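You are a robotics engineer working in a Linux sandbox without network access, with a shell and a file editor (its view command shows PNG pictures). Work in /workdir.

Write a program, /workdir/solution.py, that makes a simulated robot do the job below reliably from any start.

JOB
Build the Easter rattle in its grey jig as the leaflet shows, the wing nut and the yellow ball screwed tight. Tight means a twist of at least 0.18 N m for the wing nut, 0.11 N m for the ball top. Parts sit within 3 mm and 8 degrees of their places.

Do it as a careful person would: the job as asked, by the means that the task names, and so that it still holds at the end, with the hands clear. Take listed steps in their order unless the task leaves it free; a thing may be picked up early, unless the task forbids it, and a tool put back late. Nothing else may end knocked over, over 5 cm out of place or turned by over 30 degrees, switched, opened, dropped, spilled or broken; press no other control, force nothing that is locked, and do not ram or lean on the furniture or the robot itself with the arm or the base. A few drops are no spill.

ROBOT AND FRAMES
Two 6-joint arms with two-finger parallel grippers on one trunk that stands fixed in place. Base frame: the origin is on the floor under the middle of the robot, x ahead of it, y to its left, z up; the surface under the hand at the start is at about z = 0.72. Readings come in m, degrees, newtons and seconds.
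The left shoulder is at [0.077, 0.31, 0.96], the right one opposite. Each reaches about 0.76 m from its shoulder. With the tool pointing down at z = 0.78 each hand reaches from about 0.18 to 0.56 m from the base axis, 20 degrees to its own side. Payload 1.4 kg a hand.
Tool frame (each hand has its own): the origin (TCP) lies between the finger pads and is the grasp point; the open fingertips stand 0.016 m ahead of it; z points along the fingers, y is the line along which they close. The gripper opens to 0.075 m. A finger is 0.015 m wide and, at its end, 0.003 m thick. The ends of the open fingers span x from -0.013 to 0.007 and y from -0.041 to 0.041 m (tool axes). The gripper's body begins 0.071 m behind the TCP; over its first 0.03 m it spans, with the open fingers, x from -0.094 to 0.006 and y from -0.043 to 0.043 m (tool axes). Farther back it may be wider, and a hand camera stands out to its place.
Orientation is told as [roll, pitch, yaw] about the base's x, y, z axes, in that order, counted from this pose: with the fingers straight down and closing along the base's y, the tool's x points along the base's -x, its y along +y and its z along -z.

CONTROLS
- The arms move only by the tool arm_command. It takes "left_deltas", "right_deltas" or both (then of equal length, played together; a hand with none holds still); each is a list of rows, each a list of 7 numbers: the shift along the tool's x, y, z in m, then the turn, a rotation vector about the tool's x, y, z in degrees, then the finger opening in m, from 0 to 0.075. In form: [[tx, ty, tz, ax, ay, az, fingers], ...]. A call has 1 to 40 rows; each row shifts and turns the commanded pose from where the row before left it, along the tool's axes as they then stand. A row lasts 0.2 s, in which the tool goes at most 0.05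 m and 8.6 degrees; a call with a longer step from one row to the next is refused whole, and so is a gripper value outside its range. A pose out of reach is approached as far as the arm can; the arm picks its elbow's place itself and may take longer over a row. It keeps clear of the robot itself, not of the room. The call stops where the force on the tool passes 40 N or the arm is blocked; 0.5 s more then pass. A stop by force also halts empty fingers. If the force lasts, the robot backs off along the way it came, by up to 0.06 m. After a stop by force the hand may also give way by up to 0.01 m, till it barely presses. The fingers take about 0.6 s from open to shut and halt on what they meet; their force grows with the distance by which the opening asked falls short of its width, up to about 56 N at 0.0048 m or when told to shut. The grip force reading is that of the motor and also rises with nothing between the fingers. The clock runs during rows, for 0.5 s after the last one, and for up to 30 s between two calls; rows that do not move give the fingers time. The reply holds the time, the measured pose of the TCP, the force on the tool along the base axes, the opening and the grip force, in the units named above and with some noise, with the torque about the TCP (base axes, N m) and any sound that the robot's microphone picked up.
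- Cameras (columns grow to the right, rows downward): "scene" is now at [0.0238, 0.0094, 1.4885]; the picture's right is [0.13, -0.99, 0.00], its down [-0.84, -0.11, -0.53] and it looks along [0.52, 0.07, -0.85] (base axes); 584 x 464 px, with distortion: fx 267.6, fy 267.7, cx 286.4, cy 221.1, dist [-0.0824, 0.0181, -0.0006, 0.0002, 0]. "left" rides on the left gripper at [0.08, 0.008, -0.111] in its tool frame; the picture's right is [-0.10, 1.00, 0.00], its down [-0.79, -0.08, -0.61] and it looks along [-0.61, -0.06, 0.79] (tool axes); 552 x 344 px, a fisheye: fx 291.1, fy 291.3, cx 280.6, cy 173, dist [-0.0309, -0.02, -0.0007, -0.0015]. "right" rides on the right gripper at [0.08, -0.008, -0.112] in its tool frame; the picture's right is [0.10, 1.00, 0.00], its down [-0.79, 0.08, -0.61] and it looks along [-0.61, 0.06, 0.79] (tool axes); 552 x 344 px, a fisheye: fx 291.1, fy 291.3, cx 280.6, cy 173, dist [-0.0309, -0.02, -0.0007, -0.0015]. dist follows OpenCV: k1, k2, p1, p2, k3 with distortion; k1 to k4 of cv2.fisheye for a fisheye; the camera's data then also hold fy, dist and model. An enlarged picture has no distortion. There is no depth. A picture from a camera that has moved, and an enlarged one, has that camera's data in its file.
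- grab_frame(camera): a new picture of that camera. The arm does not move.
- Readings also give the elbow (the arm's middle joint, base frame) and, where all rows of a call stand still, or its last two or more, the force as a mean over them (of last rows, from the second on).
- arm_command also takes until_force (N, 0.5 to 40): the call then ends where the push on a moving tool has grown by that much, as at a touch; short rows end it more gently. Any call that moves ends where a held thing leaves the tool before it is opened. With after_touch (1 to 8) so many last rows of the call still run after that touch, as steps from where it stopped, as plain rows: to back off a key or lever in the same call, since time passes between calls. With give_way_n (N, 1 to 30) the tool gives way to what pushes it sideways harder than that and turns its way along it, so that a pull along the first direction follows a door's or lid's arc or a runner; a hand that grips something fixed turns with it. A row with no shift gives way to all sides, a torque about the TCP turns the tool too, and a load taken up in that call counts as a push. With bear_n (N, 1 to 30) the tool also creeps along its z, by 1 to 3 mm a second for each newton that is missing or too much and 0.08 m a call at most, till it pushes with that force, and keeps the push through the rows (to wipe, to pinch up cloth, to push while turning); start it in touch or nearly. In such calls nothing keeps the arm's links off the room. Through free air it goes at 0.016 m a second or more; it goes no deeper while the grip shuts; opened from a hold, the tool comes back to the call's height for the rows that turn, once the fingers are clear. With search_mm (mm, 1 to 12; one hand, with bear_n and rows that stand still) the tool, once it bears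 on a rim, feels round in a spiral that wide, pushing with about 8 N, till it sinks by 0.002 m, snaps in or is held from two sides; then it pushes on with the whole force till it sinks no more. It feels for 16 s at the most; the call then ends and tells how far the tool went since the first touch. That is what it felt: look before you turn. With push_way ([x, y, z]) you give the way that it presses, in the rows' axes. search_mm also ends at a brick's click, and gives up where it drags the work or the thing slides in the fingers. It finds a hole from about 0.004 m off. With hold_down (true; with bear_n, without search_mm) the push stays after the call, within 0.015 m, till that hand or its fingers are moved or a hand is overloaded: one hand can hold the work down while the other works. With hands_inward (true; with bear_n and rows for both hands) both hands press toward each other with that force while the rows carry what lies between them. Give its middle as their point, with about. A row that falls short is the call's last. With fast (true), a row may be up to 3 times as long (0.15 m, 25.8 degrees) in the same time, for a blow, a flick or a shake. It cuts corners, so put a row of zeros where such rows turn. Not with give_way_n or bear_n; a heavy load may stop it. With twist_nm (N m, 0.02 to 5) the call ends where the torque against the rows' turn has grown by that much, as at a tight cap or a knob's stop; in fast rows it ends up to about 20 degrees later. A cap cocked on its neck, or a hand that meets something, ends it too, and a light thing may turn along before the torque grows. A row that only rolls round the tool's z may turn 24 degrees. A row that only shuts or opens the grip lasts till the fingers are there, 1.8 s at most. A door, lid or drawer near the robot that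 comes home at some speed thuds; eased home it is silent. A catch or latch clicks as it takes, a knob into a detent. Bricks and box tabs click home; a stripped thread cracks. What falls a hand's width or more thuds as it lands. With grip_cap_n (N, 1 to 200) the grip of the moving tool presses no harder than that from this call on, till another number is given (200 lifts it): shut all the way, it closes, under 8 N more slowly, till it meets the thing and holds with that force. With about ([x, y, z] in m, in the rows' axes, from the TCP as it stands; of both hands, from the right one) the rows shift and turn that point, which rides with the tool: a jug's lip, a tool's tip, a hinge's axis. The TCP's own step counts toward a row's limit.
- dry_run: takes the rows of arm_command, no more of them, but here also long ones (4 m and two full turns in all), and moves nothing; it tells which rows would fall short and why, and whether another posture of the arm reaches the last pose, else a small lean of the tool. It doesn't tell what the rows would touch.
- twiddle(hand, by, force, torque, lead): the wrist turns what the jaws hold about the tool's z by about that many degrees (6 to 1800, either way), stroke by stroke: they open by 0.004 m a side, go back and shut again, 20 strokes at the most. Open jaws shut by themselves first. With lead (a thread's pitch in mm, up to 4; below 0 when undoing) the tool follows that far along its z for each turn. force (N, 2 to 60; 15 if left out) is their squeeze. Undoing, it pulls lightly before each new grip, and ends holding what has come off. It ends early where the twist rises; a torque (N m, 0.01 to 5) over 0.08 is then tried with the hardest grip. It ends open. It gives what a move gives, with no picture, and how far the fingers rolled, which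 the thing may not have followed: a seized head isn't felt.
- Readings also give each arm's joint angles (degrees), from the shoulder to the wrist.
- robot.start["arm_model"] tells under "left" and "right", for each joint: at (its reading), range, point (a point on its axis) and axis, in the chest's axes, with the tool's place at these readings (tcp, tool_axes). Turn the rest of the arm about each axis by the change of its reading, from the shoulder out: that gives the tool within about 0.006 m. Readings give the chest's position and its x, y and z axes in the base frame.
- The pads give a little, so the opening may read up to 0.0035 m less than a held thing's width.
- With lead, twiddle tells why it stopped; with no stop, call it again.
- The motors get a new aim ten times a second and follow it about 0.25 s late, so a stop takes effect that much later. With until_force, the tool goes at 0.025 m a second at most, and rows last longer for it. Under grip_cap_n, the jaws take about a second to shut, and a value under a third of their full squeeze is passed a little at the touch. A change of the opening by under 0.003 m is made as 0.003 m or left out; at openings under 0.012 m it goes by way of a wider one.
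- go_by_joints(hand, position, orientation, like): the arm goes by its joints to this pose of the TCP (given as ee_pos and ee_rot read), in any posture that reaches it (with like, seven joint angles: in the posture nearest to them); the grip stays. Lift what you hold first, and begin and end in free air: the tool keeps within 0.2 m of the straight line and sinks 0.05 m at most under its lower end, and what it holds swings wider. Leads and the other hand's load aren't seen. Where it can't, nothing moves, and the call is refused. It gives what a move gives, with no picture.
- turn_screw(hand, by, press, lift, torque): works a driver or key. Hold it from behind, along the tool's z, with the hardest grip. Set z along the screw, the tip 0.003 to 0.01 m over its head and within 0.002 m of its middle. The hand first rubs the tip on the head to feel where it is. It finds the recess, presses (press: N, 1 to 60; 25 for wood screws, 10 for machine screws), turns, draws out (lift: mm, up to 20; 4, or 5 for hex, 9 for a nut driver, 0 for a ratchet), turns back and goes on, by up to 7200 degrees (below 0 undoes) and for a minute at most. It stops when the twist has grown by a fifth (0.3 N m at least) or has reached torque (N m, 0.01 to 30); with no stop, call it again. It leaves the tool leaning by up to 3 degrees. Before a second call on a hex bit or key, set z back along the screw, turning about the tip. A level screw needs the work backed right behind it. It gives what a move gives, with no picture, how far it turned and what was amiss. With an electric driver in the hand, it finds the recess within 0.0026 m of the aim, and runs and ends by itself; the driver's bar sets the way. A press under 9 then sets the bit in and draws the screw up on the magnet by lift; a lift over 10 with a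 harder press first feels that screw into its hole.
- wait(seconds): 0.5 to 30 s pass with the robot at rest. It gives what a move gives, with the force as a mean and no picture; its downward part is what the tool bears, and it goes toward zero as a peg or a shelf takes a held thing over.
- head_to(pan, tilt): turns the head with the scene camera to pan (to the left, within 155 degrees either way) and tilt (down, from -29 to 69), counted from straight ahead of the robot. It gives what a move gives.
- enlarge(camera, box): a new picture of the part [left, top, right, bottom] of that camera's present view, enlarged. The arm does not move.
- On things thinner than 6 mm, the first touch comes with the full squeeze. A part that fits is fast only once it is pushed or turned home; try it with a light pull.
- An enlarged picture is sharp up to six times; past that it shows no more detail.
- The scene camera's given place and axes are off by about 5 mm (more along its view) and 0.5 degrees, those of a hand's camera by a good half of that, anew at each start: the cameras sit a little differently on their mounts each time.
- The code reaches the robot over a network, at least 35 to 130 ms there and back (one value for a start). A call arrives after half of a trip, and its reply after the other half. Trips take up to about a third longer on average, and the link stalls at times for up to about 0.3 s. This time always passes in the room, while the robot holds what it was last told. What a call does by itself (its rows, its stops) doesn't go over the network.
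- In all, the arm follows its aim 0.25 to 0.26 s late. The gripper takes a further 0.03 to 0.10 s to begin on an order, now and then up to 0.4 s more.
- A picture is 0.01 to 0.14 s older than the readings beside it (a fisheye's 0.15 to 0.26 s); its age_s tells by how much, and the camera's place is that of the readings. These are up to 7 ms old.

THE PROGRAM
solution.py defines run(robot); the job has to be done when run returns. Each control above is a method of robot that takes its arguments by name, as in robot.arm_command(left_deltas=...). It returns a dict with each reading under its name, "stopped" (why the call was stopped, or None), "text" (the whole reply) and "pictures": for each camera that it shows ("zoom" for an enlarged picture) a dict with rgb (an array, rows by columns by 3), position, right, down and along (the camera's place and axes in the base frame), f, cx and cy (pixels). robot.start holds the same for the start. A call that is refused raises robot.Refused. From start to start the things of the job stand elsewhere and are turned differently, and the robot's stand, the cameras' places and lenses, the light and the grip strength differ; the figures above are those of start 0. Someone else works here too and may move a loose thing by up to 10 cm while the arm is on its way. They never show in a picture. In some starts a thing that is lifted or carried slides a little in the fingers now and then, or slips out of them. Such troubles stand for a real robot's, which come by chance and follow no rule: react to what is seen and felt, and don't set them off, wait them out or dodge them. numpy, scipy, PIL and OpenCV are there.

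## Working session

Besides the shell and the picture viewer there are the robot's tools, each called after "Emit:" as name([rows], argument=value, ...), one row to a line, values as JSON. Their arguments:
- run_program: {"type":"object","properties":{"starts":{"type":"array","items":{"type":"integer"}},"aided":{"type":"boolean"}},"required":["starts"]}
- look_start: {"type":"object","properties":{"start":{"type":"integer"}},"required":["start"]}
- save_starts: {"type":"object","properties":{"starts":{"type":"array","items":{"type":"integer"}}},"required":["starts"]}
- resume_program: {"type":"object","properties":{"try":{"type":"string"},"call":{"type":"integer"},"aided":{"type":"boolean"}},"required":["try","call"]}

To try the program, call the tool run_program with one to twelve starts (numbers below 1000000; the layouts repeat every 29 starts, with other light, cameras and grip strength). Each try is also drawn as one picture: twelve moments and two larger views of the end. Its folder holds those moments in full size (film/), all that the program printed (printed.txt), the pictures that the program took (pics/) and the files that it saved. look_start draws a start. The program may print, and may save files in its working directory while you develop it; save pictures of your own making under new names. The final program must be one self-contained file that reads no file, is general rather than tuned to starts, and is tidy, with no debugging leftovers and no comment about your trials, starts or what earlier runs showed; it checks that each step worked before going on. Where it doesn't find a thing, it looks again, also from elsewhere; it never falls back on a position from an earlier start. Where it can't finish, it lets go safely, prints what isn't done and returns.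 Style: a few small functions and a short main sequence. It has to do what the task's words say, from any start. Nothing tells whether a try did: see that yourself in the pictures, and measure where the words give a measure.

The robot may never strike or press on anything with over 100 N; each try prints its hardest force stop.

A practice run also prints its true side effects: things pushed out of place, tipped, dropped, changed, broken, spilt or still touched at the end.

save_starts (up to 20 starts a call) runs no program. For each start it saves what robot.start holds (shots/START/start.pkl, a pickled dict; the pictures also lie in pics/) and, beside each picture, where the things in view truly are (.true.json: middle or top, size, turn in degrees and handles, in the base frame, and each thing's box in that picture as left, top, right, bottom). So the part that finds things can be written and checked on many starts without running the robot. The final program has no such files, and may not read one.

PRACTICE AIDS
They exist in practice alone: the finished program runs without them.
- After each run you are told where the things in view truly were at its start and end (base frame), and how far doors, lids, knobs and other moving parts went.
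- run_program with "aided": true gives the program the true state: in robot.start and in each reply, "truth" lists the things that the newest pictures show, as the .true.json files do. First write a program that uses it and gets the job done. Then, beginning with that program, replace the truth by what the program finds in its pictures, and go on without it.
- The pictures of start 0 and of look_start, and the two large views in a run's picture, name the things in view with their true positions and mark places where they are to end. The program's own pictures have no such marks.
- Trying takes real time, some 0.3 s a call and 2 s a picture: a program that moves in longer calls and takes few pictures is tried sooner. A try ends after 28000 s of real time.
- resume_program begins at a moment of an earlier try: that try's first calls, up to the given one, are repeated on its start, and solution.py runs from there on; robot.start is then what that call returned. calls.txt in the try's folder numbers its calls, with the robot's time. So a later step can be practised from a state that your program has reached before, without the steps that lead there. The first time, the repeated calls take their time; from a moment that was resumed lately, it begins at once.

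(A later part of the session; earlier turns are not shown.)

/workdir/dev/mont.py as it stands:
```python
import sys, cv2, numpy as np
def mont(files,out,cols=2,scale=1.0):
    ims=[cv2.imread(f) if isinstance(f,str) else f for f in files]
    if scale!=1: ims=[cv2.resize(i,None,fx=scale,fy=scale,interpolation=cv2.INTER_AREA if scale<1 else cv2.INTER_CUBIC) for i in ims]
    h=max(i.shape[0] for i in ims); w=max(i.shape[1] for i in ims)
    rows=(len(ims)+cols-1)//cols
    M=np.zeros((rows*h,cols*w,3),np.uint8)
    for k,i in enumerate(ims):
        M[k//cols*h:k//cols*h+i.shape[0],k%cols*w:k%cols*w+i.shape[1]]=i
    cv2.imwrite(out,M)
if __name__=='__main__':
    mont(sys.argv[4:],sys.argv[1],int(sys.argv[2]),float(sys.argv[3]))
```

```bash
cd /workdir/dev; export PYTHONPATH=.:$PYTHONPATH OMP_NUM_THREADS=1 OPENBLAS_NUM_THREADS=1; cp -r ../src ../src_v034; time python t9.py 2>&1 | cut -c1-200; time python t10.py 2>&1 | grep -E "layout|TROUBLE|LOOP|HAND|Error" | tr '\n' ';'
```

```text
1 18.8s jig:0.61 painted:0.43 block:0.68 ball:0.49 rack:0.57 plain:0.62 cog:0.4 handle:0.64 reed:1.62 nut:0.37
    plain[-2  1  3]y-0 tilt 23 23 missing set()
2 21.7s jig:0.49 painted:0.46 block:0.8 ball:0.78 rack:0.76 plain:0.54 cog:0.43 handle:0.43 reed:1.38 nut:0.38
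    handle[3 0 0]y1 plain[-4  4  0]y0 painted[-3  1  0]y1 reed[5 0 0]y1 ball[2 4 0]y42 nut[-4  0  1]y-1 rack[ 4 -1  0]y1 rest[-5  1  0]y1 tilt 4 5 missing set()
3 18.2s jig:0.58 painted:0.48 block:0.67 ball:0.82 rack:0.76 plain:0.45 cog:0.43 handle:0.84 reed:1.27 nut:0.51
    plain[ 5  2 -1]y-0 painted[5 3 0]y-1 tilt 23 20 missing set()
4 19.0s jig:0.41 painted:0.47 block:0.58 ball:0.77 rack:0.67 plain:0.63 cog:0.39 handle:0.58 reed:1.39 nut:0.6
    plain[1 1 0]y0 painted[3 2 0]y-1 rack[-3 -1  0]y179 tilt 1 0 missing set()
5 15.3s jig:0.39 painted:0.49 block:0.76 ball:0.78 rack:0.74 plain:0.58 cog:0.34 handle:0.67 reed:1.88 nut:0.35
    plain[ 0  1 -2]y0 tilt 5 6 missing set()
6 14.6s jig:0.47 painted:0.49 block:0.81 ball:0.84 rack:0.64 plain:0.49 cog:0.43 handle:0.69 reed:1.71 nut:0.39
    plain[0 1 0]y1 tilt 2 3 missing set()
7 23.6s jig:0.54 painted:0.42 block:0.64 ball:0.74 rack:0.72 plain:0.62 cog:0.36 handle:0.7 reed:1.27 nut:0.32
    plain[0 2 0]y1 tilt 5 7 missing set()
8 22.6s jig:0.33 painted:0.38 block:0.73 ball:0.71 rack:0.78 plain:0.43 cog:0.35 handle:0.63 reed:1.38 nut:0.4
    plain[2 1 0]y0 painted[ 2  3 -1]y-0 tilt 3 2 missing set()
9 17.4s jig:0.3 painted:0.5 block:0.81 ball:0.84 rack:0.65 plain:0.62 cog:0.51 handle:0.53 reed:1.92 nut:0.35
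    handle[ 3 -2  0]y1 plain[-3  2  0]y1 reed[ 4 -1  0]y1 rack[ 4 -2  0]y0 rest[-3  1  0]y0 tilt 0 0 missing set()
10 19.4s jig:0.59 painted:0.44 block:0.72 ball:0.8 rack:0.67 plain:0.59 cog:0.44 handle:0.6 reed:1.55 nut:0.4
    plain[3 1 0]y-0 painted[ 3  3 -1]y-0 tilt 22 23 missing set()
12 16.7s jig:0.26 painted:0.44 block:0.67 ball:0.73 rack:0.75 plain:0.48 cog:0.46 handle:0.59 reed:1.61 nut:0.4
    plain[ 2  1 -2]y1 tilt 4 5 missing set()
13 20.3s jig:0.3 painted:0.42 block:0.75 ball:0.79 rack:0.65 plain:0.56 cog:0.45 handle:0.56 reed:1.47 nut:0.0
    plain[ 5 -4 -1]y-1 painted[ 7 -3 -1]y-0 cog[ 3 -1  0]y179 reed[-3  1  0]y-0 rack[-3  2  0]y-1 tilt 10 9 missing {'nut'}
layout 1 [0.51 0.23];layout 2 [0.52 0.08];layout 3 [0.58 0.17];layout 4 [0.52 0.12];layout 5 [0.52 0.23];layout 6 [0.51 0.12];layout 7 [0.51 0.13];layout 8 [0.56 0.23];layout 9 [0.51 0.08];layout 10 [0.52 0.06];layout 12 [0.51 0.12];layout 13 [ 0.59 -0.22];
real	3m49.260s
user	3m50.751s
sys	0m1.588s

real	3m5.190s
user	3m0.025s
sys	0m4.955s
```

Emit:
run_program(starts=[32,37,43,58,59,60,62,63,65,68,69,71], aided=true)

```text
start 32: the program ran to its end; ended at 1511 s after 1305 calls; force stops 0; side effects: none; picture: runs/034_start32/film.png
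truly, at the start (base frame, m): rattle handle middle [0.478, -0.137, 0.789], turned -98.0 degrees; plain cheek middle [0.608, 0.489, 0.756], turned -5.0 degrees; cog wheel middle [0.452, -0.032, 0.732], turned 155.0 degrees; slotted end block middle [0.576, -0.135, 0.733], turned -135.0 degrees; wooden reed middle [0.474, -0.233, 0.753], turned -98.0 degrees; painted cheek middle [0.464, 0.487, 0.738], turned -105.0 degrees; wing nut middle [0.399, 0.284, 0.727], turned -45.0 degrees; ball top middle [0.433, 0.074, 0.734], turned 53.0 degrees; rooster body middle [0.487, -0.495, 0.746], turned -90.0 degrees; axle block middle [0.49, -0.64, 0.741], turned -90.0 degrees; cart wheel middle [0.61, -0.485, 0.769], turned -90.0 degrees; cart wheel middle [0.61, -0.42, 0.769], turned -90.0 degrees; rattle parts block middle [0.449, -0.194, 0.735], turned -98.0 degrees; linchpin middle [0.61, -0.545, 0.746], turned -90.0 degrees; wheel parts block middle [0.61, -0.535, 0.731], turned -90.0 degrees; linchpin middle [0.61, -0.595, 0.746], turned -90.0 degrees
truly, at the end (base frame, m): rattle handle middle [0.565, 0.17, 0.791], turned -92.0 degrees; plain cheek middle [0.565, 0.092, 0.827], turned -90.0 degrees; cog wheel middle [0.565, 0.17, 0.82], turned 177.0 degrees; slotted end block middle [0.566, 0.021, 0.821], turned -90.0 degrees; wooden reed middle [0.565, 0.088, 0.82], turned 90.0 degrees; painted cheek middle [0.565, 0.091, 0.837], turned -90.0 degrees; wing nut middle [0.565, 0.006, 0.85], turned -149.0 degrees; ball top middle [0.565, 0.17, 0.857], turned 171.0 degrees; rooster body middle [0.487, -0.495, 0.746], turned -90.0 degrees; axle block middle [0.49, -0.64, 0.741], turned -90.0 degrees; cheek rest middle [0.508, 0.476, 0.727], turned -105.0 degrees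; cart wheel middle [0.61, -0.485, 0.769], turned -90.0 degrees; cart wheel middle [0.61, -0.42, 0.769], turned -90.0 degrees; rattle parts block middle [0.449, -0.193, 0.735], turned -98.0 degrees; linchpin middle [0.61, -0.545, 0.746], turned -90.0 degrees; linchpin middle [0.61, -0.595, 0.746], turned -90.0 degrees
The rattle is built.
real 5681s cpu 261s

start 37: the program ran to its end; ended at 1586 s after 1431 calls; force stops 0; side effects: none; picture: runs/034_start37/film.png
truly, at the start (base frame, m): rattle handle middle [0.494, -0.077, 0.789], turned -92.0 degrees; plain cheek middle [0.535, 0.491, 0.751], turned 1.0 degrees; cog wheel middle [0.521, 0.354, 0.732], turned -26.0 degrees; slotted end block middle [0.414, 0.267, 0.733], turned -87.0 degrees; wooden reed middle [0.501, -0.173, 0.753], turned -92.0 degrees; painted cheek middle [0.392, 0.506, 0.738], turned -93.0 degrees; wing nut middle [0.439, 0.2, 0.727], turned -159.0 degrees; ball top middle [0.666, 0.14, 0.734], turned -133.0 degrees; rattle parts block middle [0.472, -0.137, 0.735], turned -92.0 degrees; cheek rest middle [0.437, 0.504, 0.727], turned -93.0 degrees
truly, at the end (base frame, m): rattle handle middle [0.565, 0.22, 0.791], turned -92.0 degrees; plain cheek middle [0.565, 0.142, 0.827], turned -90.0 degrees; cog wheel middle [0.565, 0.22, 0.82], turned -4.0 degrees; slotted end block middle [0.566, 0.071, 0.821], turned -90.0 degrees; wooden reed middle [0.565, 0.138, 0.82], turned -90.0 degrees; painted cheek middle [0.565, 0.142, 0.837], turned -90.0 degrees; wing nut middle [0.565, 0.056, 0.85], turned 5.0 degrees; ball top middle [0.565, 0.22, 0.857], turned 7.0 degrees; rooster body middle [0.487, -0.445, 0.746], turned -90.0 degrees; cheek rest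 middle [0.437, 0.504, 0.727], turned -93.0 degrees; axle block middle [0.49, -0.59, 0.741], turned -90.0 degrees; cart wheel middle [0.61, -0.435, 0.769], turned -90.0 degrees; linchpin middle [0.61, -0.495, 0.746], turned -90.0 degrees; linchpin middle [0.61, -0.545, 0.746], turned -90.0 degrees
The rattle is built.
real 5991s cpu 285s

start 43: the program ran to its end; ended at 1635 s after 1417 calls; force stops 0; side effects: none; picture: runs/034_start43/film.png
truly, at the start (base frame, m): rattle handle middle [0.452, -0.165, 0.789], turned -76.0 degrees; plain cheek middle [0.592, 0.289, 0.76], turned -107.0 degrees; cog wheel middle [0.417, 0.309, 0.732], turned -11.0 degrees; slotted end block middle [0.388, 0.054, 0.733], turned -139.0 degrees; wooden reed middle [0.486, -0.255, 0.753], turned -76.0 degrees; painted cheek middle [0.502, 0.382, 0.738], turned -96.0 degrees; wing nut middle [0.426, 0.181, 0.727], turned 21.0 degrees; ball top middle [0.575, -0.154, 0.734], turned 29.0 degrees; rooster body middle [0.437, -0.495, 0.746], turned -90.0 degrees; axle block middle [0.44, -0.64, 0.741], turned -90.0 degrees; cart wheel middle [0.56, -0.42, 0.769], turned -90.0 degrees; cart wheel middle [0.56, -0.485, 0.769], turned -90.0 degrees; rattle parts block middle [0.448, -0.228, 0.735], turned -76.0 degrees; linchpin middle [0.56, -0.545, 0.746], turned -90.0 degrees; wheel parts block middle [0.56, -0.535, 0.731], turned -90.0 degrees; linchpin middle [0.56, -0.595, 0.746], turned -90.0 degrees
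truly, at the end (base frame, m): rattle handle middle [0.515, 0.17, 0.791], turned -92.0 degrees; plain cheek middle [0.515, 0.092, 0.827], turned -90.0 degrees; cog wheel middle [0.515, 0.17, 0.82], turned -92.0 degrees; slotted end block middle [0.515, 0.022, 0.821], turned -90.0 degrees; wooden reed middle [0.516, 0.089, 0.82], turned 89.0 degrees; painted cheek middle [0.515, 0.092, 0.837], turned -90.0 degrees; wing nut middle [0.515, 0.006, 0.85], turned -10.0 degrees; ball top middle [0.515, 0.17, 0.857], turned -16.0 degrees; rooster body middle [0.437, -0.495, 0.746], turned -90.0 degrees; axle block middle [0.44, -0.64, 0.741], turned -90.0 degrees; cart wheel middle [0.56, -0.485, 0.769], turned -90.0 degrees; cart wheel middle [0.56, -0.42, 0.769], turned -90.0 degrees; linchpin middle [0.56, -0.545, 0.746], turned -90.0 degrees; linchpin middle [0.56, -0.595, 0.746], turned -90.0 degrees; wheel parts block middle [0.56, -0.535, 0.731], turned -90.0 degrees; rattle parts block middle [0.448, -0.228, 0.735], turned -76.0 degrees
The rattle is built.
real 5926s cpu 276s

start 58: the program ran to its end; ended at 1873 s after 1522 calls; force stops 0; side effects: none; picture: runs/034_start58/film.png
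truly, at the start (base frame, m): rattle handle middle [0.563, -0.235, 0.789], turned -117.0 degrees; plain cheek middle [0.488, 0.42, 0.751], turned -146.0 degrees; cog wheel middle [0.453, 0.203, 0.732], turned -121.0 degrees; slotted end block middle [0.401, 0.065, 0.733], turned -40.0 degrees; wooden reed middle [0.528, -0.324, 0.753], turned -117.0 degrees; painted cheek middle [0.343, 0.388, 0.738], turned -89.0 degrees; wing nut middle [0.573, 0.175, 0.727], turned -139.0 degrees; ball top middle [0.323, 0.212, 0.734], turned 169.0 degrees; cheek rest middle [0.388, 0.389, 0.727], turned -89.0 degrees; rattle parts block middle [0.518, -0.279, 0.735], turned -117.0 degrees
truly, at the end (base frame, m): rattle handle middle [0.515, 0.12, 0.791], turned -92.0 degrees; plain cheek middle [0.515, 0.042, 0.827], turned -90.0 degrees; cog wheel middle [0.515, 0.12, 0.82], turned 177.0 degrees; slotted end block middle [0.515, -0.029, 0.821], turned -90.0 degrees; wooden reed middle [0.514, 0.038, 0.82], turned -90.0 degrees; painted cheek middle [0.514, 0.042, 0.837], turned -90.0 degrees; wing nut middle [0.515, -0.044, 0.85], turned -173.0 degrees; ball top middle [0.515, 0.12, 0.857], turned 180.0 degrees; rooster body middle [0.437, -0.545, 0.746], turned -90.0 degrees; cheek rest middle [0.391, 0.386, 0.727], turned -90.0 degrees; axle block middle [0.44, -0.69, 0.741], turned -90.0 degrees; cart wheel middle [0.56, -0.47, 0.769], turned -90.0 degrees; cart wheel middle [0.56, -0.535, 0.769], turned -90.0 degrees; linchpin middle [0.56, -0.595, 0.746], turned -90.0 degrees; wheel parts block middle [0.56, -0.585, 0.731], turned -90.0 degrees; linchpin middle [0.56, -0.645, 0.746], turned -90.0 degrees
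Trouble: the right arm was stopped: stopped in row 2 (right hand): the held thing left the tool; the commanded pose is now the measured one
The rattle is built.
real 7056s cpu 312s

start 59: the program ran to its end; ended at 1563 s after 1351 calls; force stops 0; side effects: none; picture: runs/034_start59/film.png
truly, at the start (base frame, m): rattle handle middle [0.45, -0.111, 0.789], turned -94.0 degrees; plain cheek middle [0.476, 0.573, 0.752], turned -39.0 degrees; cog wheel middle [0.326, 0.294, 0.732], turned 19.0 degrees; slotted end block middle [0.574, 0.335, 0.733], turned -2.0 degrees; wooden reed middle [0.454, -0.207, 0.753], turned -94.0 degrees; painted cheek middle [0.339, 0.488, 0.738], turned -90.0 degrees; wing nut middle [0.391, 0.17, 0.727], turned 177.0 degrees; ball top middle [0.535, -0.128, 0.734], turned -17.0 degrees; rooster body middle [0.437, -0.445, 0.746], turned -90.0 degrees; axle block middle [0.44, -0.59, 0.741], turned -90.0 degrees; cheek rest middle [0.384, 0.488, 0.727], turned -90.0 degrees; cart wheel middle [0.56, -0.435, 0.769], turned -90.0 degrees; cart wheel middle [0.56, -0.37, 0.769], turned -90.0 degrees; linchpin middle [0.56, -0.495, 0.746], turned -90.0 degrees; linchpin middle [0.56, -0.545, 0.746], turned -90.0 degrees; wheel parts block middle [0.56, -0.485, 0.731], turned -90.0 degrees
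truly, at the end (base frame, m): rattle handle middle [0.515, 0.22, 0.791], turned -92.0 degrees; plain cheek middle [0.515, 0.142, 0.827], turned -90.0 degrees; cog wheel middle [0.515, 0.22, 0.82], turned -3.0 degrees; slotted end block middle [0.515, 0.072, 0.821], turned -90.0 degrees; wooden reed middle [0.516, 0.14, 0.82], turned -90.0 degrees; painted cheek middle [0.515, 0.142, 0.837], turned -90.0 degrees; wing nut middle [0.515, 0.056, 0.85], turned 35.0 degrees; ball top middle [0.515, 0.22, 0.857], turned 66.0 degrees; rooster body middle [0.437, -0.445, 0.746], turned -90.0 degrees; cheek rest middle [0.384, 0.488, 0.727], turned -90.0 degrees; axle block middle [0.44, -0.59, 0.741], turned -90.0 degrees; cart wheel middle [0.56, -0.435, 0.769], turned -90.0 degrees; linchpin middle [0.56, -0.495, 0.746], turned -90.0 degrees; linchpin middle [0.56, -0.545, 0.746], turned -90.0 degrees; cart wheel middle [0.56, -0.37, 0.769], turned -90.0 degrees; drawbar grip middle [0.56, -0.595, 0.755], turned -90.0 degrees
The rattle is built.
real 6351s cpu 292s

start 60: the program ran to its end; ended at 1483 s after 1365 calls; force stops 0; side effects: none; picture: runs/034_start60/film.png
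truly, at the start (base frame, m): rattle handle middle [0.379, -0.185, 0.789], turned -84.0 degrees; plain cheek middle [0.576, 0.224, 0.756], turned -47.0 degrees; cog wheel middle [0.335, 0.093, 0.732], turned 11.0 degrees; slotted end block middle [0.348, -0.05, 0.733], turned 142.0 degrees; wooden reed middle [0.4, -0.278, 0.753], turned -84.0 degrees; painted cheek middle [0.428, 0.202, 0.738], turned -83.0 degrees; wing nut middle [0.333, 0.219, 0.727], turned -117.0 degrees; ball top middle [0.617, -0.058, 0.734], turned 3.0 degrees; rattle parts block middle [0.366, -0.247, 0.735], turned -84.0 degrees; cheek rest middle [0.473, 0.208, 0.727], turned -83.0 degrees; cart wheel middle [0.56, -0.52, 0.769], turned -90.0 degrees
truly, at the end (base frame, m): rattle handle middle [0.515, 0.07, 0.791], turned -92.0 degrees; plain cheek middle [0.515, -0.008, 0.827], turned -90.0 degrees; cog wheel middle [0.515, 0.07, 0.82], turned 87.0 degrees; slotted end block middle [0.515, -0.079, 0.821], turned -90.0 degrees; wooden reed middle [0.514, -0.012, 0.82], turned 91.0 degrees; painted cheek middle [0.515, -0.008, 0.837], turned -90.0 degrees; wing nut middle [0.515, -0.094, 0.85], turned 169.0 degrees; ball top middle [0.515, 0.07, 0.857], turned -44.0 degrees; rooster body middle [0.437, -0.595, 0.746], turned -90.0 degrees; rattle parts block middle [0.366, -0.246, 0.735], turned -84.0 degrees; axle block middle [0.44, -0.74, 0.741], turned -90.0 degrees; cart wheel middle [0.56, -0.52, 0.769], turned -90.0 degrees; cart wheel middle [0.56, -0.585, 0.769], turned -90.0 degrees; linchpin middle [0.56, -0.645, 0.746], turned -90.0 degrees; wheel parts block middle [0.56, -0.635, 0.731], turned -90.0 degrees
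The rattle is built.
real 6118s cpu 283s

start 62: the program ran to its end; ended at 1869 s after 1533 calls; force stops 0; side effects: none; picture: runs/034_start62/film.png
truly, at the start (base frame, m): rattle handle middle [0.465, -0.165, 0.789], turned -92.0 degrees; plain cheek middle [0.525, 0.354, 0.761], turned 78.0 degrees; cog wheel middle [0.622, 0.232, 0.732], turned 86.0 degrees; slotted end block middle [0.61, 0.161, 0.733], turned 23.0 degrees; wooden reed middle [0.471, -0.26, 0.753], turned -92.0 degrees; painted cheek middle [0.455, 0.416, 0.738], turned -111.0 degrees; wing nut middle [0.381, 0.171, 0.727], turned -48.0 degrees; ball top middle [0.381, 0.066, 0.734], turned -148.0 degrees; rattle parts block middle [0.443, -0.224, 0.735], turned -92.0 degrees; cheek rest middle [0.497, 0.4, 0.727], turned -111.0 degrees
truly, at the end (base frame, m): rattle handle middle [0.515, 0.12, 0.791], turned -92.0 degrees; plain cheek middle [0.515, 0.042, 0.827], turned -90.0 degrees; cog wheel middle [0.515, 0.12, 0.82], turned -3.0 degrees; slotted end block middle [0.516, -0.028, 0.821], turned -90.0 degrees; wooden reed middle [0.515, 0.039, 0.82], turned -89.0 degrees; painted cheek middle [0.515, 0.042, 0.837], turned -90.0 degrees; wing nut middle [0.516, -0.044, 0.85], turned 5.0 degrees; ball top middle [0.515, 0.12, 0.857], turned -154.0 degrees; rooster body middle [0.437, -0.545, 0.746], turned -90.0 degrees; axle block middle [0.44, -0.69, 0.741], turned -90.0 degrees; cart wheel middle [0.56, -0.47, 0.769], turned -90.0 degrees; cart wheel middle [0.56, -0.535, 0.769], turned -90.0 degrees; cheek rest middle [0.497, 0.4, 0.727], turned -111.0 degrees; linchpin middle [0.56, -0.595, 0.746], turned -90.0 degrees; rattle parts block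 middle [0.442, -0.223, 0.735], turned -92.0 degrees; wheel parts block middle [0.56, -0.585, 0.731], turned -90.0 degrees
The rattle is built.
real 7049s cpu 338s

start 63: the program ran to its end; ended at 808 s after 827 calls; force stops 0; side effects: none; picture: runs/034_start63/film.png
truly, at the start (base frame, m): rattle handle middle [0.531, -0.101, 0.789], turned -124.0 degrees; plain cheek middle [0.561, 0.439, 0.761], turned 105.0 degrees; cog wheel middle [0.63, 0.073, 0.732], turned 38.0 degrees; slotted end block middle [0.384, 0.269, 0.733], turned 174.0 degrees; wooden reed middle [0.486, -0.185, 0.753], turned -124.0 degrees; painted cheek middle [0.478, 0.535, 0.738], turned -116.0 degrees; wing nut middle [0.344, 0.399, 0.727], turned 28.0 degrees; ball top middle [0.371, 0.043, 0.734], turned -132.0 degrees; rattle parts block middle [0.481, -0.139, 0.735], turned -124.0 degrees; cheek rest middle [0.518, 0.516, 0.727], turned -116.0 degrees
truly, at the end (base frame, m): rattle handle middle [0.515, 0.221, 0.791], turned -90.0 degrees; plain cheek middle [0.515, 0.143, 0.827], turned -90.0 degrees; cog wheel middle [0.515, 0.221, 0.821], turned 90.0 degrees; slotted end block middle [0.515, 0.073, 0.821], turned -90.0 degrees; wooden reed middle [0.515, 0.141, 0.82], turned -90.0 degrees; painted cheek middle [0.476, 0.536, 0.738], turned -117.0 degrees; wing nut middle [0.344, 0.399, 0.727], turned 28.0 degrees; ball top middle [0.371, 0.043, 0.734], turned -132.0 degrees; rooster body middle [0.437, -0.445, 0.746], turned -90.0 degrees; axle block middle [0.44, -0.59, 0.741], turned -90.0 degrees; cart wheel middle [0.56, -0.435, 0.769], turned -90.0 degrees; linchpin middle [0.56, -0.495, 0.746], turned -90.0 degrees; linchpin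 middle [0.56, -0.545, 0.746], turned -90.0 degrees; cart wheel middle [0.56, -0.37, 0.769], turned -90.0 degrees; drawbar grip middle [0.56, -0.595, 0.755], turned -90.0 degrees; wheel parts block middle [0.56, -0.485, 0.731], turned -90.0 degrees
Trouble: the painted does not go into its place
Trouble: no grasp reaches the painted
Trouble: no grasp reaches the painted
Trouble: no grasp reaches the painted
Not done: painted, nut, ball
real 2937s cpu 238s

start 65: the program ran to its end; ended at 1740 s after 1447 calls; force stops 0; side effects: none; picture: runs/034_start65/film.png
truly, at the start (base frame, m): rattle handle middle [0.405, -0.107, 0.789], turned -97.0 degrees; plain cheek middle [0.54, 0.39, 0.756], turned 27.0 degrees; cog wheel middle [0.379, -0.002, 0.732], turned 46.0 degrees; slotted end block middle [0.483, 0.271, 0.733], turned 2.0 degrees; wooden reed middle [0.402, -0.202, 0.753], turned -97.0 degrees; painted cheek middle [0.387, 0.42, 0.738], turned -99.0 degrees; wing nut middle [0.338, 0.211, 0.727], turned 41.0 degrees; ball top middle [0.586, -0.09, 0.734], turned 65.0 degrees; rattle parts block middle [0.377, -0.164, 0.735], turned -97.0 degrees
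truly, at the end (base frame, m): rattle handle middle [0.515, 0.12, 0.791], turned 178.0 degrees; plain cheek middle [0.515, 0.042, 0.827], turned -90.0 degrees; cog wheel middle [0.515, 0.12, 0.82], turned -3.0 degrees; slotted end block middle [0.515, -0.028, 0.821], turned -90.0 degrees; wooden reed middle [0.516, 0.039, 0.82], turned -91.0 degrees; painted cheek middle [0.515, 0.042, 0.837], turned -90.0 degrees; wing nut middle [0.515, -0.044, 0.85], turned -15.0 degrees; ball top middle [0.515, 0.12, 0.857], turned 38.0 degrees; rooster body middle [0.437, -0.545, 0.746], turned -90.0 degrees; cheek rest middle [0.433, 0.41, 0.727], turned -99.0 degrees; axle block middle [0.44, -0.69, 0.741], turned -90.0 degrees; cart wheel middle [0.56, -0.47, 0.769], turned -90.0 degrees; cart wheel middle [0.56, -0.535, 0.769], turned -90.0 degrees; linchpin middle [0.56, -0.595, 0.746], turned -90.0 degrees; wheel parts block middle [0.56, -0.585, 0.731], turned -90.0 degrees; linchpin middle [0.56, -0.645, 0.746], turned -90.0 degrees
The rattle is built.
real 6721s cpu 309s

start 68: the program ran to its end; ended at 1682 s after 1533 calls; force stops 0; side effects: none; picture: runs/034_start68/film.png
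truly, at the start (base frame, m): rattle handle middle [0.547, -0.271, 0.789], turned -115.0 degrees; plain cheek middle [0.562, 0.418, 0.755], turned -106.0 degrees; cog wheel middle [0.418, 0.163, 0.732], turned -64.0 degrees; slotted end block middle [0.384, -0.093, 0.733], turned -10.0 degrees; wooden reed middle [0.515, -0.361, 0.753], turned -115.0 degrees; painted cheek middle [0.433, 0.351, 0.738], turned -81.0 degrees; wing nut middle [0.603, 0.117, 0.727], turned -127.0 degrees; ball top middle [0.421, -0.01, 0.734], turned -132.0 degrees; cheek rest middle [0.478, 0.358, 0.727], turned -81.0 degrees; rattle parts block middle [0.503, -0.316, 0.735], turned -115.0 degrees; cart wheel middle [0.56, -0.52, 0.769], turned -90.0 degrees
truly, at the end (base frame, m): rattle handle middle [0.515, 0.07, 0.791], turned -92.0 degrees; plain cheek middle [0.515, -0.008, 0.827], turned -90.0 degrees; cog wheel middle [0.515, 0.07, 0.82], turned -93.0 degrees; slotted end block middle [0.515, -0.078, 0.821], turned -90.0 degrees; wooden reed middle [0.515, -0.011, 0.82], turned -90.0 degrees; painted cheek middle [0.515, -0.008, 0.837], turned -90.0 degrees; wing nut middle [0.515, -0.094, 0.85], turned 167.0 degrees; ball top middle [0.515, 0.07, 0.857], turned -32.0 degrees; rooster body middle [0.437, -0.595, 0.746], turned -90.0 degrees; cheek rest middle [0.478, 0.358, 0.727], turned -81.0 degrees; axle block middle [0.44, -0.74, 0.741], turned -90.0 degrees; cart wheel middle [0.56, -0.52, 0.769], turned -90.0 degrees; cart wheel middle [0.56, -0.585, 0.769], turned -90.0 degrees; rattle parts block middle [0.503, -0.316, 0.735], turned -115.0 degrees; linchpin middle [0.56, -0.645, 0.746], turned -90.0 degrees; wheel parts block middle [0.56, -0.635, 0.731],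 turned -90.0 degrees
The rattle is built.
real 7374s cpu 286s

start 69: the program ran to its end; ended at 1783 s after 1600 calls; force stops 0; side effects: none; picture: runs/034_start69/film.png
truly, at the start (base frame, m): rattle handle middle [0.497, -0.067, 0.789], turned -81.0 degrees; plain cheek middle [0.616, 0.296, 0.751], turned -179.0 degrees; cog wheel middle [0.362, 0.169, 0.732], turned 96.0 degrees; slotted end block middle [0.44, 0.141, 0.733], turned 163.0 degrees; wooden reed middle [0.522, -0.159, 0.753], turned -81.0 degrees; painted cheek middle [0.397, 0.48, 0.738], turned -75.0 degrees; wing nut middle [0.511, 0.025, 0.727], turned 76.0 degrees; ball top middle [0.39, 0.31, 0.734], turned -95.0 degrees; rattle parts block middle [0.487, -0.13, 0.735], turned -81.0 degrees; rooster body middle [0.487, -0.445, 0.746], turned -90.0 degrees; cart wheel middle [0.61, -0.37, 0.769], turned -90.0 degrees; cheek rest middle [0.44, 0.492, 0.727], turned -75.0 degrees
truly, at the end (base frame, m): rattle handle middle [0.565, 0.22, 0.791], turned -2.0 degrees; plain cheek middle [0.565, 0.142, 0.827], turned -90.0 degrees; cog wheel middle [0.565, 0.22, 0.82], turned 86.0 degrees; slotted end block middle [0.565, 0.072, 0.821], turned -90.0 degrees; wooden reed middle [0.565, 0.139, 0.82], turned -90.0 degrees; painted cheek middle [0.565, 0.142, 0.837], turned -90.0 degrees; wing nut middle [0.565, 0.056, 0.85], turned -53.0 degrees; ball top middle [0.565, 0.22, 0.857], turned -71.0 degrees; rooster body middle [0.487, -0.445, 0.746], turned -90.0 degrees; axle block middle [0.49, -0.59, 0.741], turned -90.0 degrees; cheek rest middle [0.44, 0.492, 0.727], turned -75.0 degrees; cart wheel middle [0.61, -0.435, 0.769], turned -90.0 degrees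; linchpin middle [0.61, -0.495, 0.746], turned -90.0 degrees; cart wheel middle [0.61, -0.37, 0.769], turned -90.0 degrees; linchpin middle [0.61, -0.545, 0.746], turned -90.0 degrees; wheel parts block middle [0.61, -0.485, 0.731], turned -90.0 degrees
Trouble: the nut does not show in its place
The rattle is built.
real 6946s cpu 325s

start 71: the program ran to its end; ended at 1664 s after 1473 calls; force stops 0; side effects: none; picture: runs/034_start71/film.png
truly, at the start (base frame, m): rattle handle middle [0.295, -0.379, 0.789], turned -107.0 degrees; plain cheek middle [0.721, -0.124, 0.761], turned 14.0 degrees; cog wheel middle [0.493, -0.161, 0.732], turned -151.0 degrees; slotted end block middle [0.477, -0.433, 0.733], turned -122.0 degrees; wooden reed middle [0.277, -0.473, 0.753], turned -107.0 degrees; painted cheek middle [0.664, -0.012, 0.738], turned -129.0 degrees; wing nut middle [0.527, -0.35, 0.727], turned 104.0 degrees; ball top middle [0.362, -0.216, 0.734], turned 89.0 degrees; rattle parts block middle [0.259, -0.431, 0.735], turned -107.0 degrees; cart wheel middle [0.205, -0.658, 0.769], turned -135.0 degrees; rooster body middle [0.065, -0.623, 0.746], turned -135.0 degrees; cart wheel middle [0.159, -0.704, 0.769], turned -135.0 degrees; candelabrum leaflet middle [0.595, -0.581, 0.853], turned 45.0 degrees
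truly, at the end (base frame, m): rattle handle middle [0.59, -0.209, 0.791], turned 43.0 degrees; plain cheek middle [0.535, -0.264, 0.827], turned -135.0 degrees; cog wheel middle [0.59, -0.209, 0.82], turned -139.0 degrees; slotted end block middle [0.485, -0.313, 0.821], turned -136.0 degrees; wooden reed middle [0.534, -0.266, 0.82], turned 44.0 degrees; painted cheek middle [0.535, -0.263, 0.837], turned -135.0 degrees; wing nut middle [0.474, -0.324, 0.85], turned 12.0 degrees; ball top middle [0.59, -0.209, 0.857], turned -6.0 degrees; cart wheel middle [0.205, -0.658, 0.769], turned -135.0 degrees; rooster body middle [0.065, -0.623, 0.746], turned -135.0 degrees; cart wheel middle [0.159, -0.704, 0.769], turned -135.0 degrees; rattle parts block middle [0.259, -0.431, 0.735], turned -106.0 degrees; wheel parts block middle [0.124, -0.739, 0.731], turned -135.0 degrees; axle block middle [-0.035, -0.728, 0.741], turned -135.0 degrees; drawbar grip middle [0.046, -0.817, 0.755], turned -135.0 degrees; rooster cart leaflet middle [0.247, -0.925, 0.853], turned -135.0 degrees
The rattle is built.
real 6225s cpu 326s
```

```bash
cd /workdir/dev; export PYTHONPATH=.:$PYTHONPATH OMP_NUM_THREADS=1 OPENBLAS_NUM_THREADS=1; grep -nE "==|thread|inspect" ../runs/034_start63/log.txt | cut -c1-220 | tail -100
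```

```text
659:[510 532s] thread reed 25.6 0.9 23.9 0 [-0.6 -0.2 25.6 -0.2 -0.   0.2] [-0.6  0.   0.   0.   0.   0. ] true [0.513, 0.139, 0.846] -89.0 0
663:[513 534s] thread reed 24.0 0.5 21.6 0 [ 0.1 -0.4 24.  -0.2 -0.1  0.1] [-0.   0.1  0.   0.   0.   0. ] true [0.513, 0.139, 0.844] -89.0 1
667:[516 536s] thread reed 22.1 0.8 19.6 0 [ 0.4 -0.5 22.1 -0.2 -0.2 -0.2] [-0.1  0.3  0.   0.   0.   0. ] true [0.514, 0.139, 0.842] -89.0 1
671:[519 539s] thread reed 20.5 0.6 17.6 0 [ 0.2 -0.3 20.5 -0.2 -0.2 -0.2] [-0.3  0.6  0.   0.   0.   0. ] true [0.513, 0.139, 0.841] -89.0 1
675:[522 541s] thread reed 18.6 0.8 15.6 0 [ 0.3 -0.2 18.6 -0.2 -0.3 -0.4] [-0.3  0.6  0.   0.   0.   0. ] true [0.513, 0.139, 0.839] -89.0 1
679:[525 543s] thread reed 14.3 0.4 13.6 0 [-0.2 -0.1 14.3 -0.2 -0.4 -0.1] [-0.4  0.5  0.   0.   0.   0. ] true [0.513, 0.14, 0.835] -89.0 1
684:[529 546s] thread reed 12.4 0.3 10.3 0 [ 0.2  0.1 12.4  0.  -0.2  0.1] [-0.1  0.4  0.   0.   0.   0. ] true [0.514, 0.14, 0.833] -89.0 0
688:[532 548s] thread reed 10.8 0.3 8.3 0 [ 0.1  0.1 10.8  0.  -0.3  0.2] [-0.2  0.3  0.   0.   0.   0. ] true [0.514, 0.14, 0.831] -89.0 0
692:[535 550s] thread reed 7.4 0.4 6.3 0 [ 0.1  0.3  7.4  0.1 -0.  -0.1] [-0.2  0.1  0.   0.   0.   0. ] true [0.514, 0.14, 0.827] -89.0 0
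696:[538 553s] thread reed 5.9 0.5 3.4 0 [ 0.4 -0.1  5.9  0.  -0.2 -0. ] [-0.2 -0.1  0.   0.   0.   0. ] true [0.514, 0.14, 0.826] -89.0 0
700:[541 555s] thread reed 3.7 0.5 1.4 0 [-0.3  0.2  3.7  0.1 -0.2  0.1] [-0.4 -0.   0.   0.   0.   0. ] true [0.514, 0.14, 0.824] -89.0 0
704:[544 557s] thread reed 1.9 1.0 -0.6 0 [-0.2 -0.1  1.9  0.1 -0.3  0.6] [-0.1 -0.1  0.   0.   0.   0. ] true [0.514, 0.14, 0.822] -89.0 0
708:[547 560s] thread reed -0.3 0.2 -2.6 0 [ 0.1 -0.1 -0.3  0.1  0.  -0. ] [ 0.1 -0.   0.   0.   0.  -0.1] true [0.514, 0.139, 0.82] -90.0 0
714:[552 564s] inspect reed 0.8 1.3 [-0.5  0.6 -0.1  0.6  0.   0.6] true [0.514, 0.139, 0.82] -90.0 0
717:[552 564s] == plan painted True
718:[552 564s] == pick left painted 1004
733:[565 585s] == thread_on left 
744:[575 596s] thread painted 23.1 2.3 27.0 0 [-1.8 -0.1 23.1  0.   1.3 -0.2] [0. 0. 0. 0. 0. 0.] true [0.516, 0.142, 0.859] -89.0 1
748:[578 598s] thread painted 22.8 2.3 27.0 1 [-1.6 -0.  22.8  0.   0.2 -0.4] [ 1.1  0.1  0.   0.  -0.6  0. ] true [0.516, 0.143, 0.858] -89.0 2
753:[582 600s] thread painted 24.6 1.4 27.0 2 [ 1.2 -0.5 24.6 -0.1  0.1 -0.1] [ 2.   0.1  0.   0.  -0.6  0.1] true [0.519, 0.142, 0.86] -89.0 2
757:[585 602s] thread painted 24.0 0.7 27.0 3 [ 0.5 -0.4 24.  -0.2  0.3  0. ] [ 1.3  0.4  0.   0.  -0.6  0.1] true [0.519, 0.142, 0.859] -89.0 2
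761:[588 603s] thread painted 21.3 1.5 20.0 0 [ 1.1 -0.5 21.3 -1.1 -0.6  0.1] [ 1.   0.6  0.   0.  -0.6  0.1] true [0.519, 0.142, 0.857] -89.0 3
765:[591 605s] thread painted 20.9 1.6 17.3 0 [ 1.1 -0.7 20.9 -1.3 -0.9  0.2] [ 0.   0.8  0.   0.5 -0.4  0.1] true [0.519, 0.142, 0.856] -89.0 3
769:[594 606s] thread painted 22.5 2.0 15.3 0 [ 1.4 -0.6 22.5 -0.2 -0.5  0.2] [-0.6  0.9  0.   1.1 -0.   0.1] true [0.519, 0.142, 0.858] -89.0 2
773:[597 614s] thread painted 20.8 1.7 14.3 1 [-0.1 -1.3 20.8 -1.6 -1.4 -0.3] [-1.3  1.   0.   1.1  0.1  0.1] true [0.518, 0.141, 0.856] -89.0 3
777:[600 621s] thread painted 20.4 2.6 13.3 2 [ 0.4 -2.3 20.4 -2.1  1.   0.2] [-0.9  1.5  0.   1.4  0.8  0.1] true [0.518, 0.14, 0.855] -89.0 2
781:[603 629s] thread painted 19.3 2.1 12.3 3 [ 0.6 -1.6 19.3 -2.7 -1.7 -0.1] [-0.8  2.4  0.   1.4  0.3  0.1] true [0.518, 0.141, 0.854] -89.0 4
786:[607 637s] thread painted 19.1 2.1 11.3 4 [ 0.7 -1.3 19.1 -3.2  1.6  0.5] [-0.9  2.6  0.   1.4  1.2  0.1] true [0.518, 0.141, 0.854] -88.0 3
790:[610 645s] thread painted 19.0 1.7 10.3 5 [ 0.6 -0.6 19.  -3.3 -1.6 -0.2] [-1.1  2.6  0.   1.4  0.4 -0. ] true [0.519, 0.142, 0.854] -89.0 4
795:[614 648s] thread painted 26.5 1.7 27.0 0 [-0.9  0.7 26.5 -0.5  0.6 -0.3] [-0.  0.  0.  0.  0. -0.] true [0.518, 0.143, 0.861] -89.0 1
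799:[617 650s] thread painted 26.2 0.7 27.0 1 [ 0.4  0.  26.2 -0.   0.5  0.2] [ 0.6 -0.4  0.   0.1 -0.2  0. ] true [0.519, 0.143, 0.861] -88.0 2
803:[620 652s] thread painted 23.2 0.5 22.2 0 [ 0.2  0.  23.2 -0.7  0.1  0.2] [ 0.3 -0.4  0.   0.1 -0.3  0. ] true [0.519, 0.143, 0.857] -88.0 2
807:[623 654s] thread painted 23.6 0.7 19.2 0 [ 0.2 -0.1 23.6 -0.3 -0.3  0.2] [ 0.2 -0.4  0.   0.4 -0.3  0. ] true [0.519, 0.142, 0.858] -88.0 2
811:[626 655s] thread painted 23.7 0.7 17.2 0 [ 0.2 -0.1 23.7 -0.3 -0.4  0.3] [ 0.  -0.2  0.   0.4 -0.3  0. ] true [0.519, 0.142, 0.858] -88.0 2
815:[629 663s] thread painted 23.4 3.5 16.2 1 [ 0.7 -3.  23.4 -0.4 -1.4 -0.4] [-0.1 -0.1  0.   0.4 -0.2  0. ] true [0.52, 0.139, 0.858] -89.0 3
819:[632 665s] thread painted 24.0 3.1 15.2 2 [ 0.3 -2.7 24.  -0.2 -0.8 -0.5] [-0.5  1.7  0.   0.5  0.5  0.1] true [0.52, 0.139, 0.858] -89.0 2
823:[635 666s] thread painted 23.6 2.2 14.2 3 [ 0.4 -1.8 23.6 -0.5 -0.6 -0.4] [-0.5  2.8  0.   0.5  0.8  0.2] true [0.52, 0.141, 0.858] -89.0 2
827:[638 668s] thread painted 23.4 2.2 13.6 4 [ 0.6 -1.4 23.4 -0.5 -0.9 -0.5] [-0.6  3.   0.   0.6  0.9  0.3] true [0.52, 0.141, 0.858] -89.0 2
832:[642 670s] thread painted 23.8 1.7 13.4 5 [ 0.2 -1.2 23.8 -0.5 -0.6 -0.4] [-0.8  3.   0.   0.8  1.3  0.4] true [0.52, 0.141, 0.858] -89.0 2
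836:[645 671s] thread painted 23.6 1.3 27.0 0 [ 0.2 -0.9 23.6 -0.6 -1.  -0.3] [-0.  0.  0.  0.  0.  0.] true [0.52, 0.142, 0.858] -88.0 2
841:[649 674s] thread painted 23.9 1.4 27.0 1 [-0.4  1.3 23.9 -0.4 -0.8 -0. ] [-0.1  0.5  0.   0.2  0.5  0. ] true [0.519, 0.144, 0.858] -88.0 2
845:[652 676s] thread painted 23.9 1.4 27.0 2 [-0.3  1.3 23.9 -0.4 -0.8  0. ] [ 0.1 -0.2  0.   0.3  0.8  0. ] true [0.519, 0.144, 0.858] -88.0 2
849:[655 677s] thread painted 23.9 1.5 27.0 3 [-0.3  1.3 23.9 -0.5 -1.   0.2] [ 0.3 -1.   0.   0.4  1.   0. ] true [0.519, 0.144, 0.858] -88.0 2
853:[658 679s] thread painted 23.5 1.4 19.9 0 [ 0.   1.2 23.5 -0.6 -0.3  0.3] [ 0.5 -1.8  0.   0.5  1.4  0. ] true [0.519, 0.144, 0.858] -88.0 2
857:[661 681s] thread painted 21.7 1.8 17.9 0 [ 0.1  1.2 21.7 -1.7 -0.4  0.6] [ 0.3 -2.   0.   0.7  1.4 -0. ] true [0.519, 0.144, 0.856] -88.0 2
861:[664 682s] thread painted 21.3 1.6 15.9 0 [ 0.7  1.  21.3 -2.2 -1.7  0.2] [ 0.2 -2.1  0.   1.4  1.4 -0.2] true [0.519, 0.144, 0.855] -89.0 3
865:[667 685s] thread painted 19.9 2.0 13.9 0 [ 0.8  1.2 19.9 -2.9 -1.7  0.3] [-0.3 -2.1  0.   1.4  1.4 -0.2] true [0.519, 0.144, 0.854] -89.0 4
869:[670 692s] thread painted 18.8 2.0 12.9 1 [-0.8  1.4 18.8 -3.9 -1.4  0.2] [-0.7 -2.2  0.   1.4  1.4 -0.2] true [0.518, 0.144, 0.852] -89.0 5
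874:[674 701s] thread painted 18.7 2.3 11.9 2 [-1.   1.4 18.7 -3.5 -2.3  0.4] [-0.  -2.4  0.   1.4  1.4 -0.2] true [0.518, 0.144, 0.853] -88.0 5
878:[677 708s] thread painted 18.7 2.5 10.9 3 [-1.3  1.6 18.7 -3.6 -3.   0.3] [ 0.6 -2.5  0.   1.4  1.4 -0.3] true [0.517, 0.144, 0.853] -89.0 5
882:[680 711s] thread painted 15.4 4.4 9.9 4 [-0.1  2.6 15.4 -3.1 -3.8  1.7] [ 1.2 -2.7  0.   1.4  1.4 -0.3] true [0.515, 0.145, 0.853] -88.0 5
886:[683 713s] thread painted 15.3 3.9 8.9 5 [-0.   2.6 15.3 -3.1 -4.4  1.3] [ 0.9 -3.4  0.   1.4  1.4 -1.1] true [0.516, 0.145, 0.853] -88.0 6
891:[687 715s] thread painted 15.2 4.3 23.3 0 [-1.1  2.8 15.2 -3.  -4.   1. ] [ 0. -0.  0.  0.  0. -0.] true [0.514, 0.145, 0.853] -88.0 5
895:[690 717s] thread painted 15.1 4.4 23.3 1 [-1.4  2.8 15.1 -3.1 -4.1  0.9] [ 0.7 -1.7  0.   1.4  1.4 -0.4] true [0.514, 0.145, 0.853] -88.0 5
900:[694 719s] thread painted 13.5 4.7 23.3 2 [-3.5  2.3 13.5 -3.4 -4.3  0.2] [ 1.5 -3.4  0.   1.4  1.4 -0.8] true [0.512, 0.144, 0.851] -89.0 6
904:[697 721s] thread painted 13.2 4.9 23.3 3 [-3.5  2.3 13.2 -3.7 -4.2  0. ] [ 3.6 -4.   0.   1.4  1.4 -0.8] true [0.512, 0.144, 0.851] -89.0 6
908:[700 722s] thread painted 13.2 4.9 9.2 0 [-3.6  2.  13.2 -3.4 -4.3 -0.1] [ 4.  -4.   0.   1.4  1.4 -0.8] true [0.512, 0.144, 0.851] -89.0 6
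913:[704 725s] thread painted 12.9 4.8 7.2 0 [-3.6  1.9 12.9 -3.5 -4.4 -0.1] [ 4.  -4.   0.   1.4  1.4 -0.8] true [0.512, 0.144, 0.851] -89.0 6
918:[708 727s] thread painted 12.6 4.9 6.2 1 [-3.4  2.1 12.6 -3.6 -4.7 -0.1] [ 4.  -3.9  0.   1.4  1.4 -0.8] true [0.512, 0.144, 0.851] -89.0 6
922:[711 729s] thread painted 12.6 4.8 5.2 2 [-3.4  1.9 12.6 -3.6 -4.7 -0.1] [ 4.  -4.   0.   1.4  1.4 -0.8] true [0.512, 0.144, 0.851] -89.0 6
927:[715 731s] thread painted 12.6 5.0 4.2 3 [-3.4  2.1 12.6 -3.6 -4.8 -0.2] [ 4.  -3.9  0.   1.4  1.4 -0.8] true [0.512, 0.144, 0.851] -90.0 6
931:[718 733s] thread painted 12.5 5.3 3.2 4 [-3.6  2.1 12.5 -3.6 -4.8 -0.2] [ 4.  -4.   0.   1.4  1.4 -0.8] true [0.512, 0.144, 0.851] -90.0 6
935:[721 735s] thread painted 12.4 5.1 2.5 5 [-3.6  2.  12.4 -3.6 -5.1 -0.2] [ 4.  -4.   0.   1.4  1.4 -0.8] true [0.512, 0.144, 0.851] -90.0 6
940:[725 737s] thread painted 12.2 5.6 20.4 0 [-3.7  2.2 12.2 -3.7 -5.3 -0.3] [ 0. -0.  0.  0.  0. -0.] true [0.512, 0.144, 0.851] -90.0 6
944:[728 739s] thread painted 12.3 5.5 8.2 0 [-3.8  2.2 12.3 -3.6 -5.1 -0.2] [ 2.2 -1.3  0.   1.4  1.4  0. ] true [0.512, 0.144, 0.851] -90.0 6
949:[732 741s] thread painted 12.1 5.5 6.2 0 [-3.7  2.3 12.1 -3.6 -5.3 -0.3] [ 3.8 -2.2  0.   1.4  1.4  0. ] true [0.512, 0.144, 0.851] -90.0 6
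954:[736 743s] thread painted 11.5 6.0 5.2 1 [-3.6  2.3 11.5 -3.9 -5.8 -0.6] [ 4.  -2.9  0.   1.4  1.4  0. ] true [0.512, 0.144, 0.851] -90.0 7
959:[740 746s] thread painted 11.2 6.1 4.2 2 [-3.5  2.4 11.2 -4.  -5.7 -0.7] [ 4.  -3.4  0.   1.4  1.4  0.2] true [0.512, 0.144, 0.85] -90.0 7
963:[743 747s] thread painted 11.2 6.6 3.2 3 [-3.7  2.5 11.2 -4.1 -5.8 -0.9] [ 4.  -3.8  0.   1.4  1.4  0.5] true [0.512, 0.144, 0.85] -90.0 7
968:[747 750s] thread painted 11.1 6.9 2.2 4 [-3.8  2.4 11.1 -4.2 -6.2 -1. ] [ 4.  -4.   0.   1.4  1.4  0.9] true [0.512, 0.144, 0.85] -90.0 7
973:[751 752s] thread painted 11.0 7.0 1.2 5 [-3.9  2.5 11.  -4.2 -6.2 -1. ] [ 4.  -4.   0.   1.4  1.4  1.3] true [0.512, 0.144, 0.85] -90.0 7
978:[755 754s] thread painted 10.9 7.0 19.0 0 [-3.9  2.6 10.9 -4.2 -6.2 -1. ] [ 0. -0.  0.  0.  0.  0.] true [0.512, 0.144, 0.85] -90.0 7
983:[759 756s] thread painted 8.9 7.2 6.9 0 [-3.8  2.5  8.9 -5.5 -6.4 -1. ] [ 2.3 -1.6  0.   1.4  1.4  0.4] true [0.512, 0.144, 0.848] -90.0 8
988:[763 759s] thread painted 8.8 7.4 4.9 0 [-4.   2.5  8.8 -5.5 -6.4 -1.1] [ 3.9 -2.6  0.   1.4  1.4  0.9] true [0.512, 0.144, 0.848] -90.0 8
992:[766 760s] thread painted 8.0 7.6 2.9 0 [-3.9  2.6  8.  -5.8 -6.8 -1.1] [ 4.  -3.3  0.   1.4  1.4  1.3] true [0.512, 0.144, 0.848] -90.0 9
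997:[770 763s] thread painted 7.9 7.7 0.9 0 [-3.9  2.7  7.9 -5.9 -6.8 -1.2] [ 4.  -3.9  0.   1.4  1.4  1.4] true [0.512, 0.144, 0.848] -90.0 9
1002:[774 765s] thread painted 7.8 8.1 -0.1 1 [-4.1  2.7  7.8 -6.  -7.  -1.3] [ 4.  -4.   0.   1.4  1.4  1.4] true [0.512, 0.144, 0.848] -91.0 9
1004:[775 767s] == TROUBLE the painted does not go into its place
1006:[775 767s] == recover
1007:[775 767s] == plan painted False
1008:[775 767s] == set_down left
1024:[790 785s] == survey
1029:[801 793s] == plan painted True
1030:[801 793s] == plan painted True
1031:[801 793s] == plan painted True
1032:[801 793s] == TROUBLE no grasp reaches the painted
1034:[801 793s] == recover
1035:[801 793s] == survey
1037:[809 793s] == plan painted True
1038:[809 793s] == plan painted True
1039:[809 793s] == plan painted True
1040:[809 793s] == TROUBLE no grasp reaches the painted
1042:[809 793s] == recover
1043:[809 793s] == survey
1045:[817 793s] == plan painted True
1046:[817 793s] == plan painted True
1047:[817 793s] == plan painted True
1048:[817 793s] == TROUBLE no grasp reaches the painted
1050:[817 793s] == recover
1051:[817 793s] == survey
```

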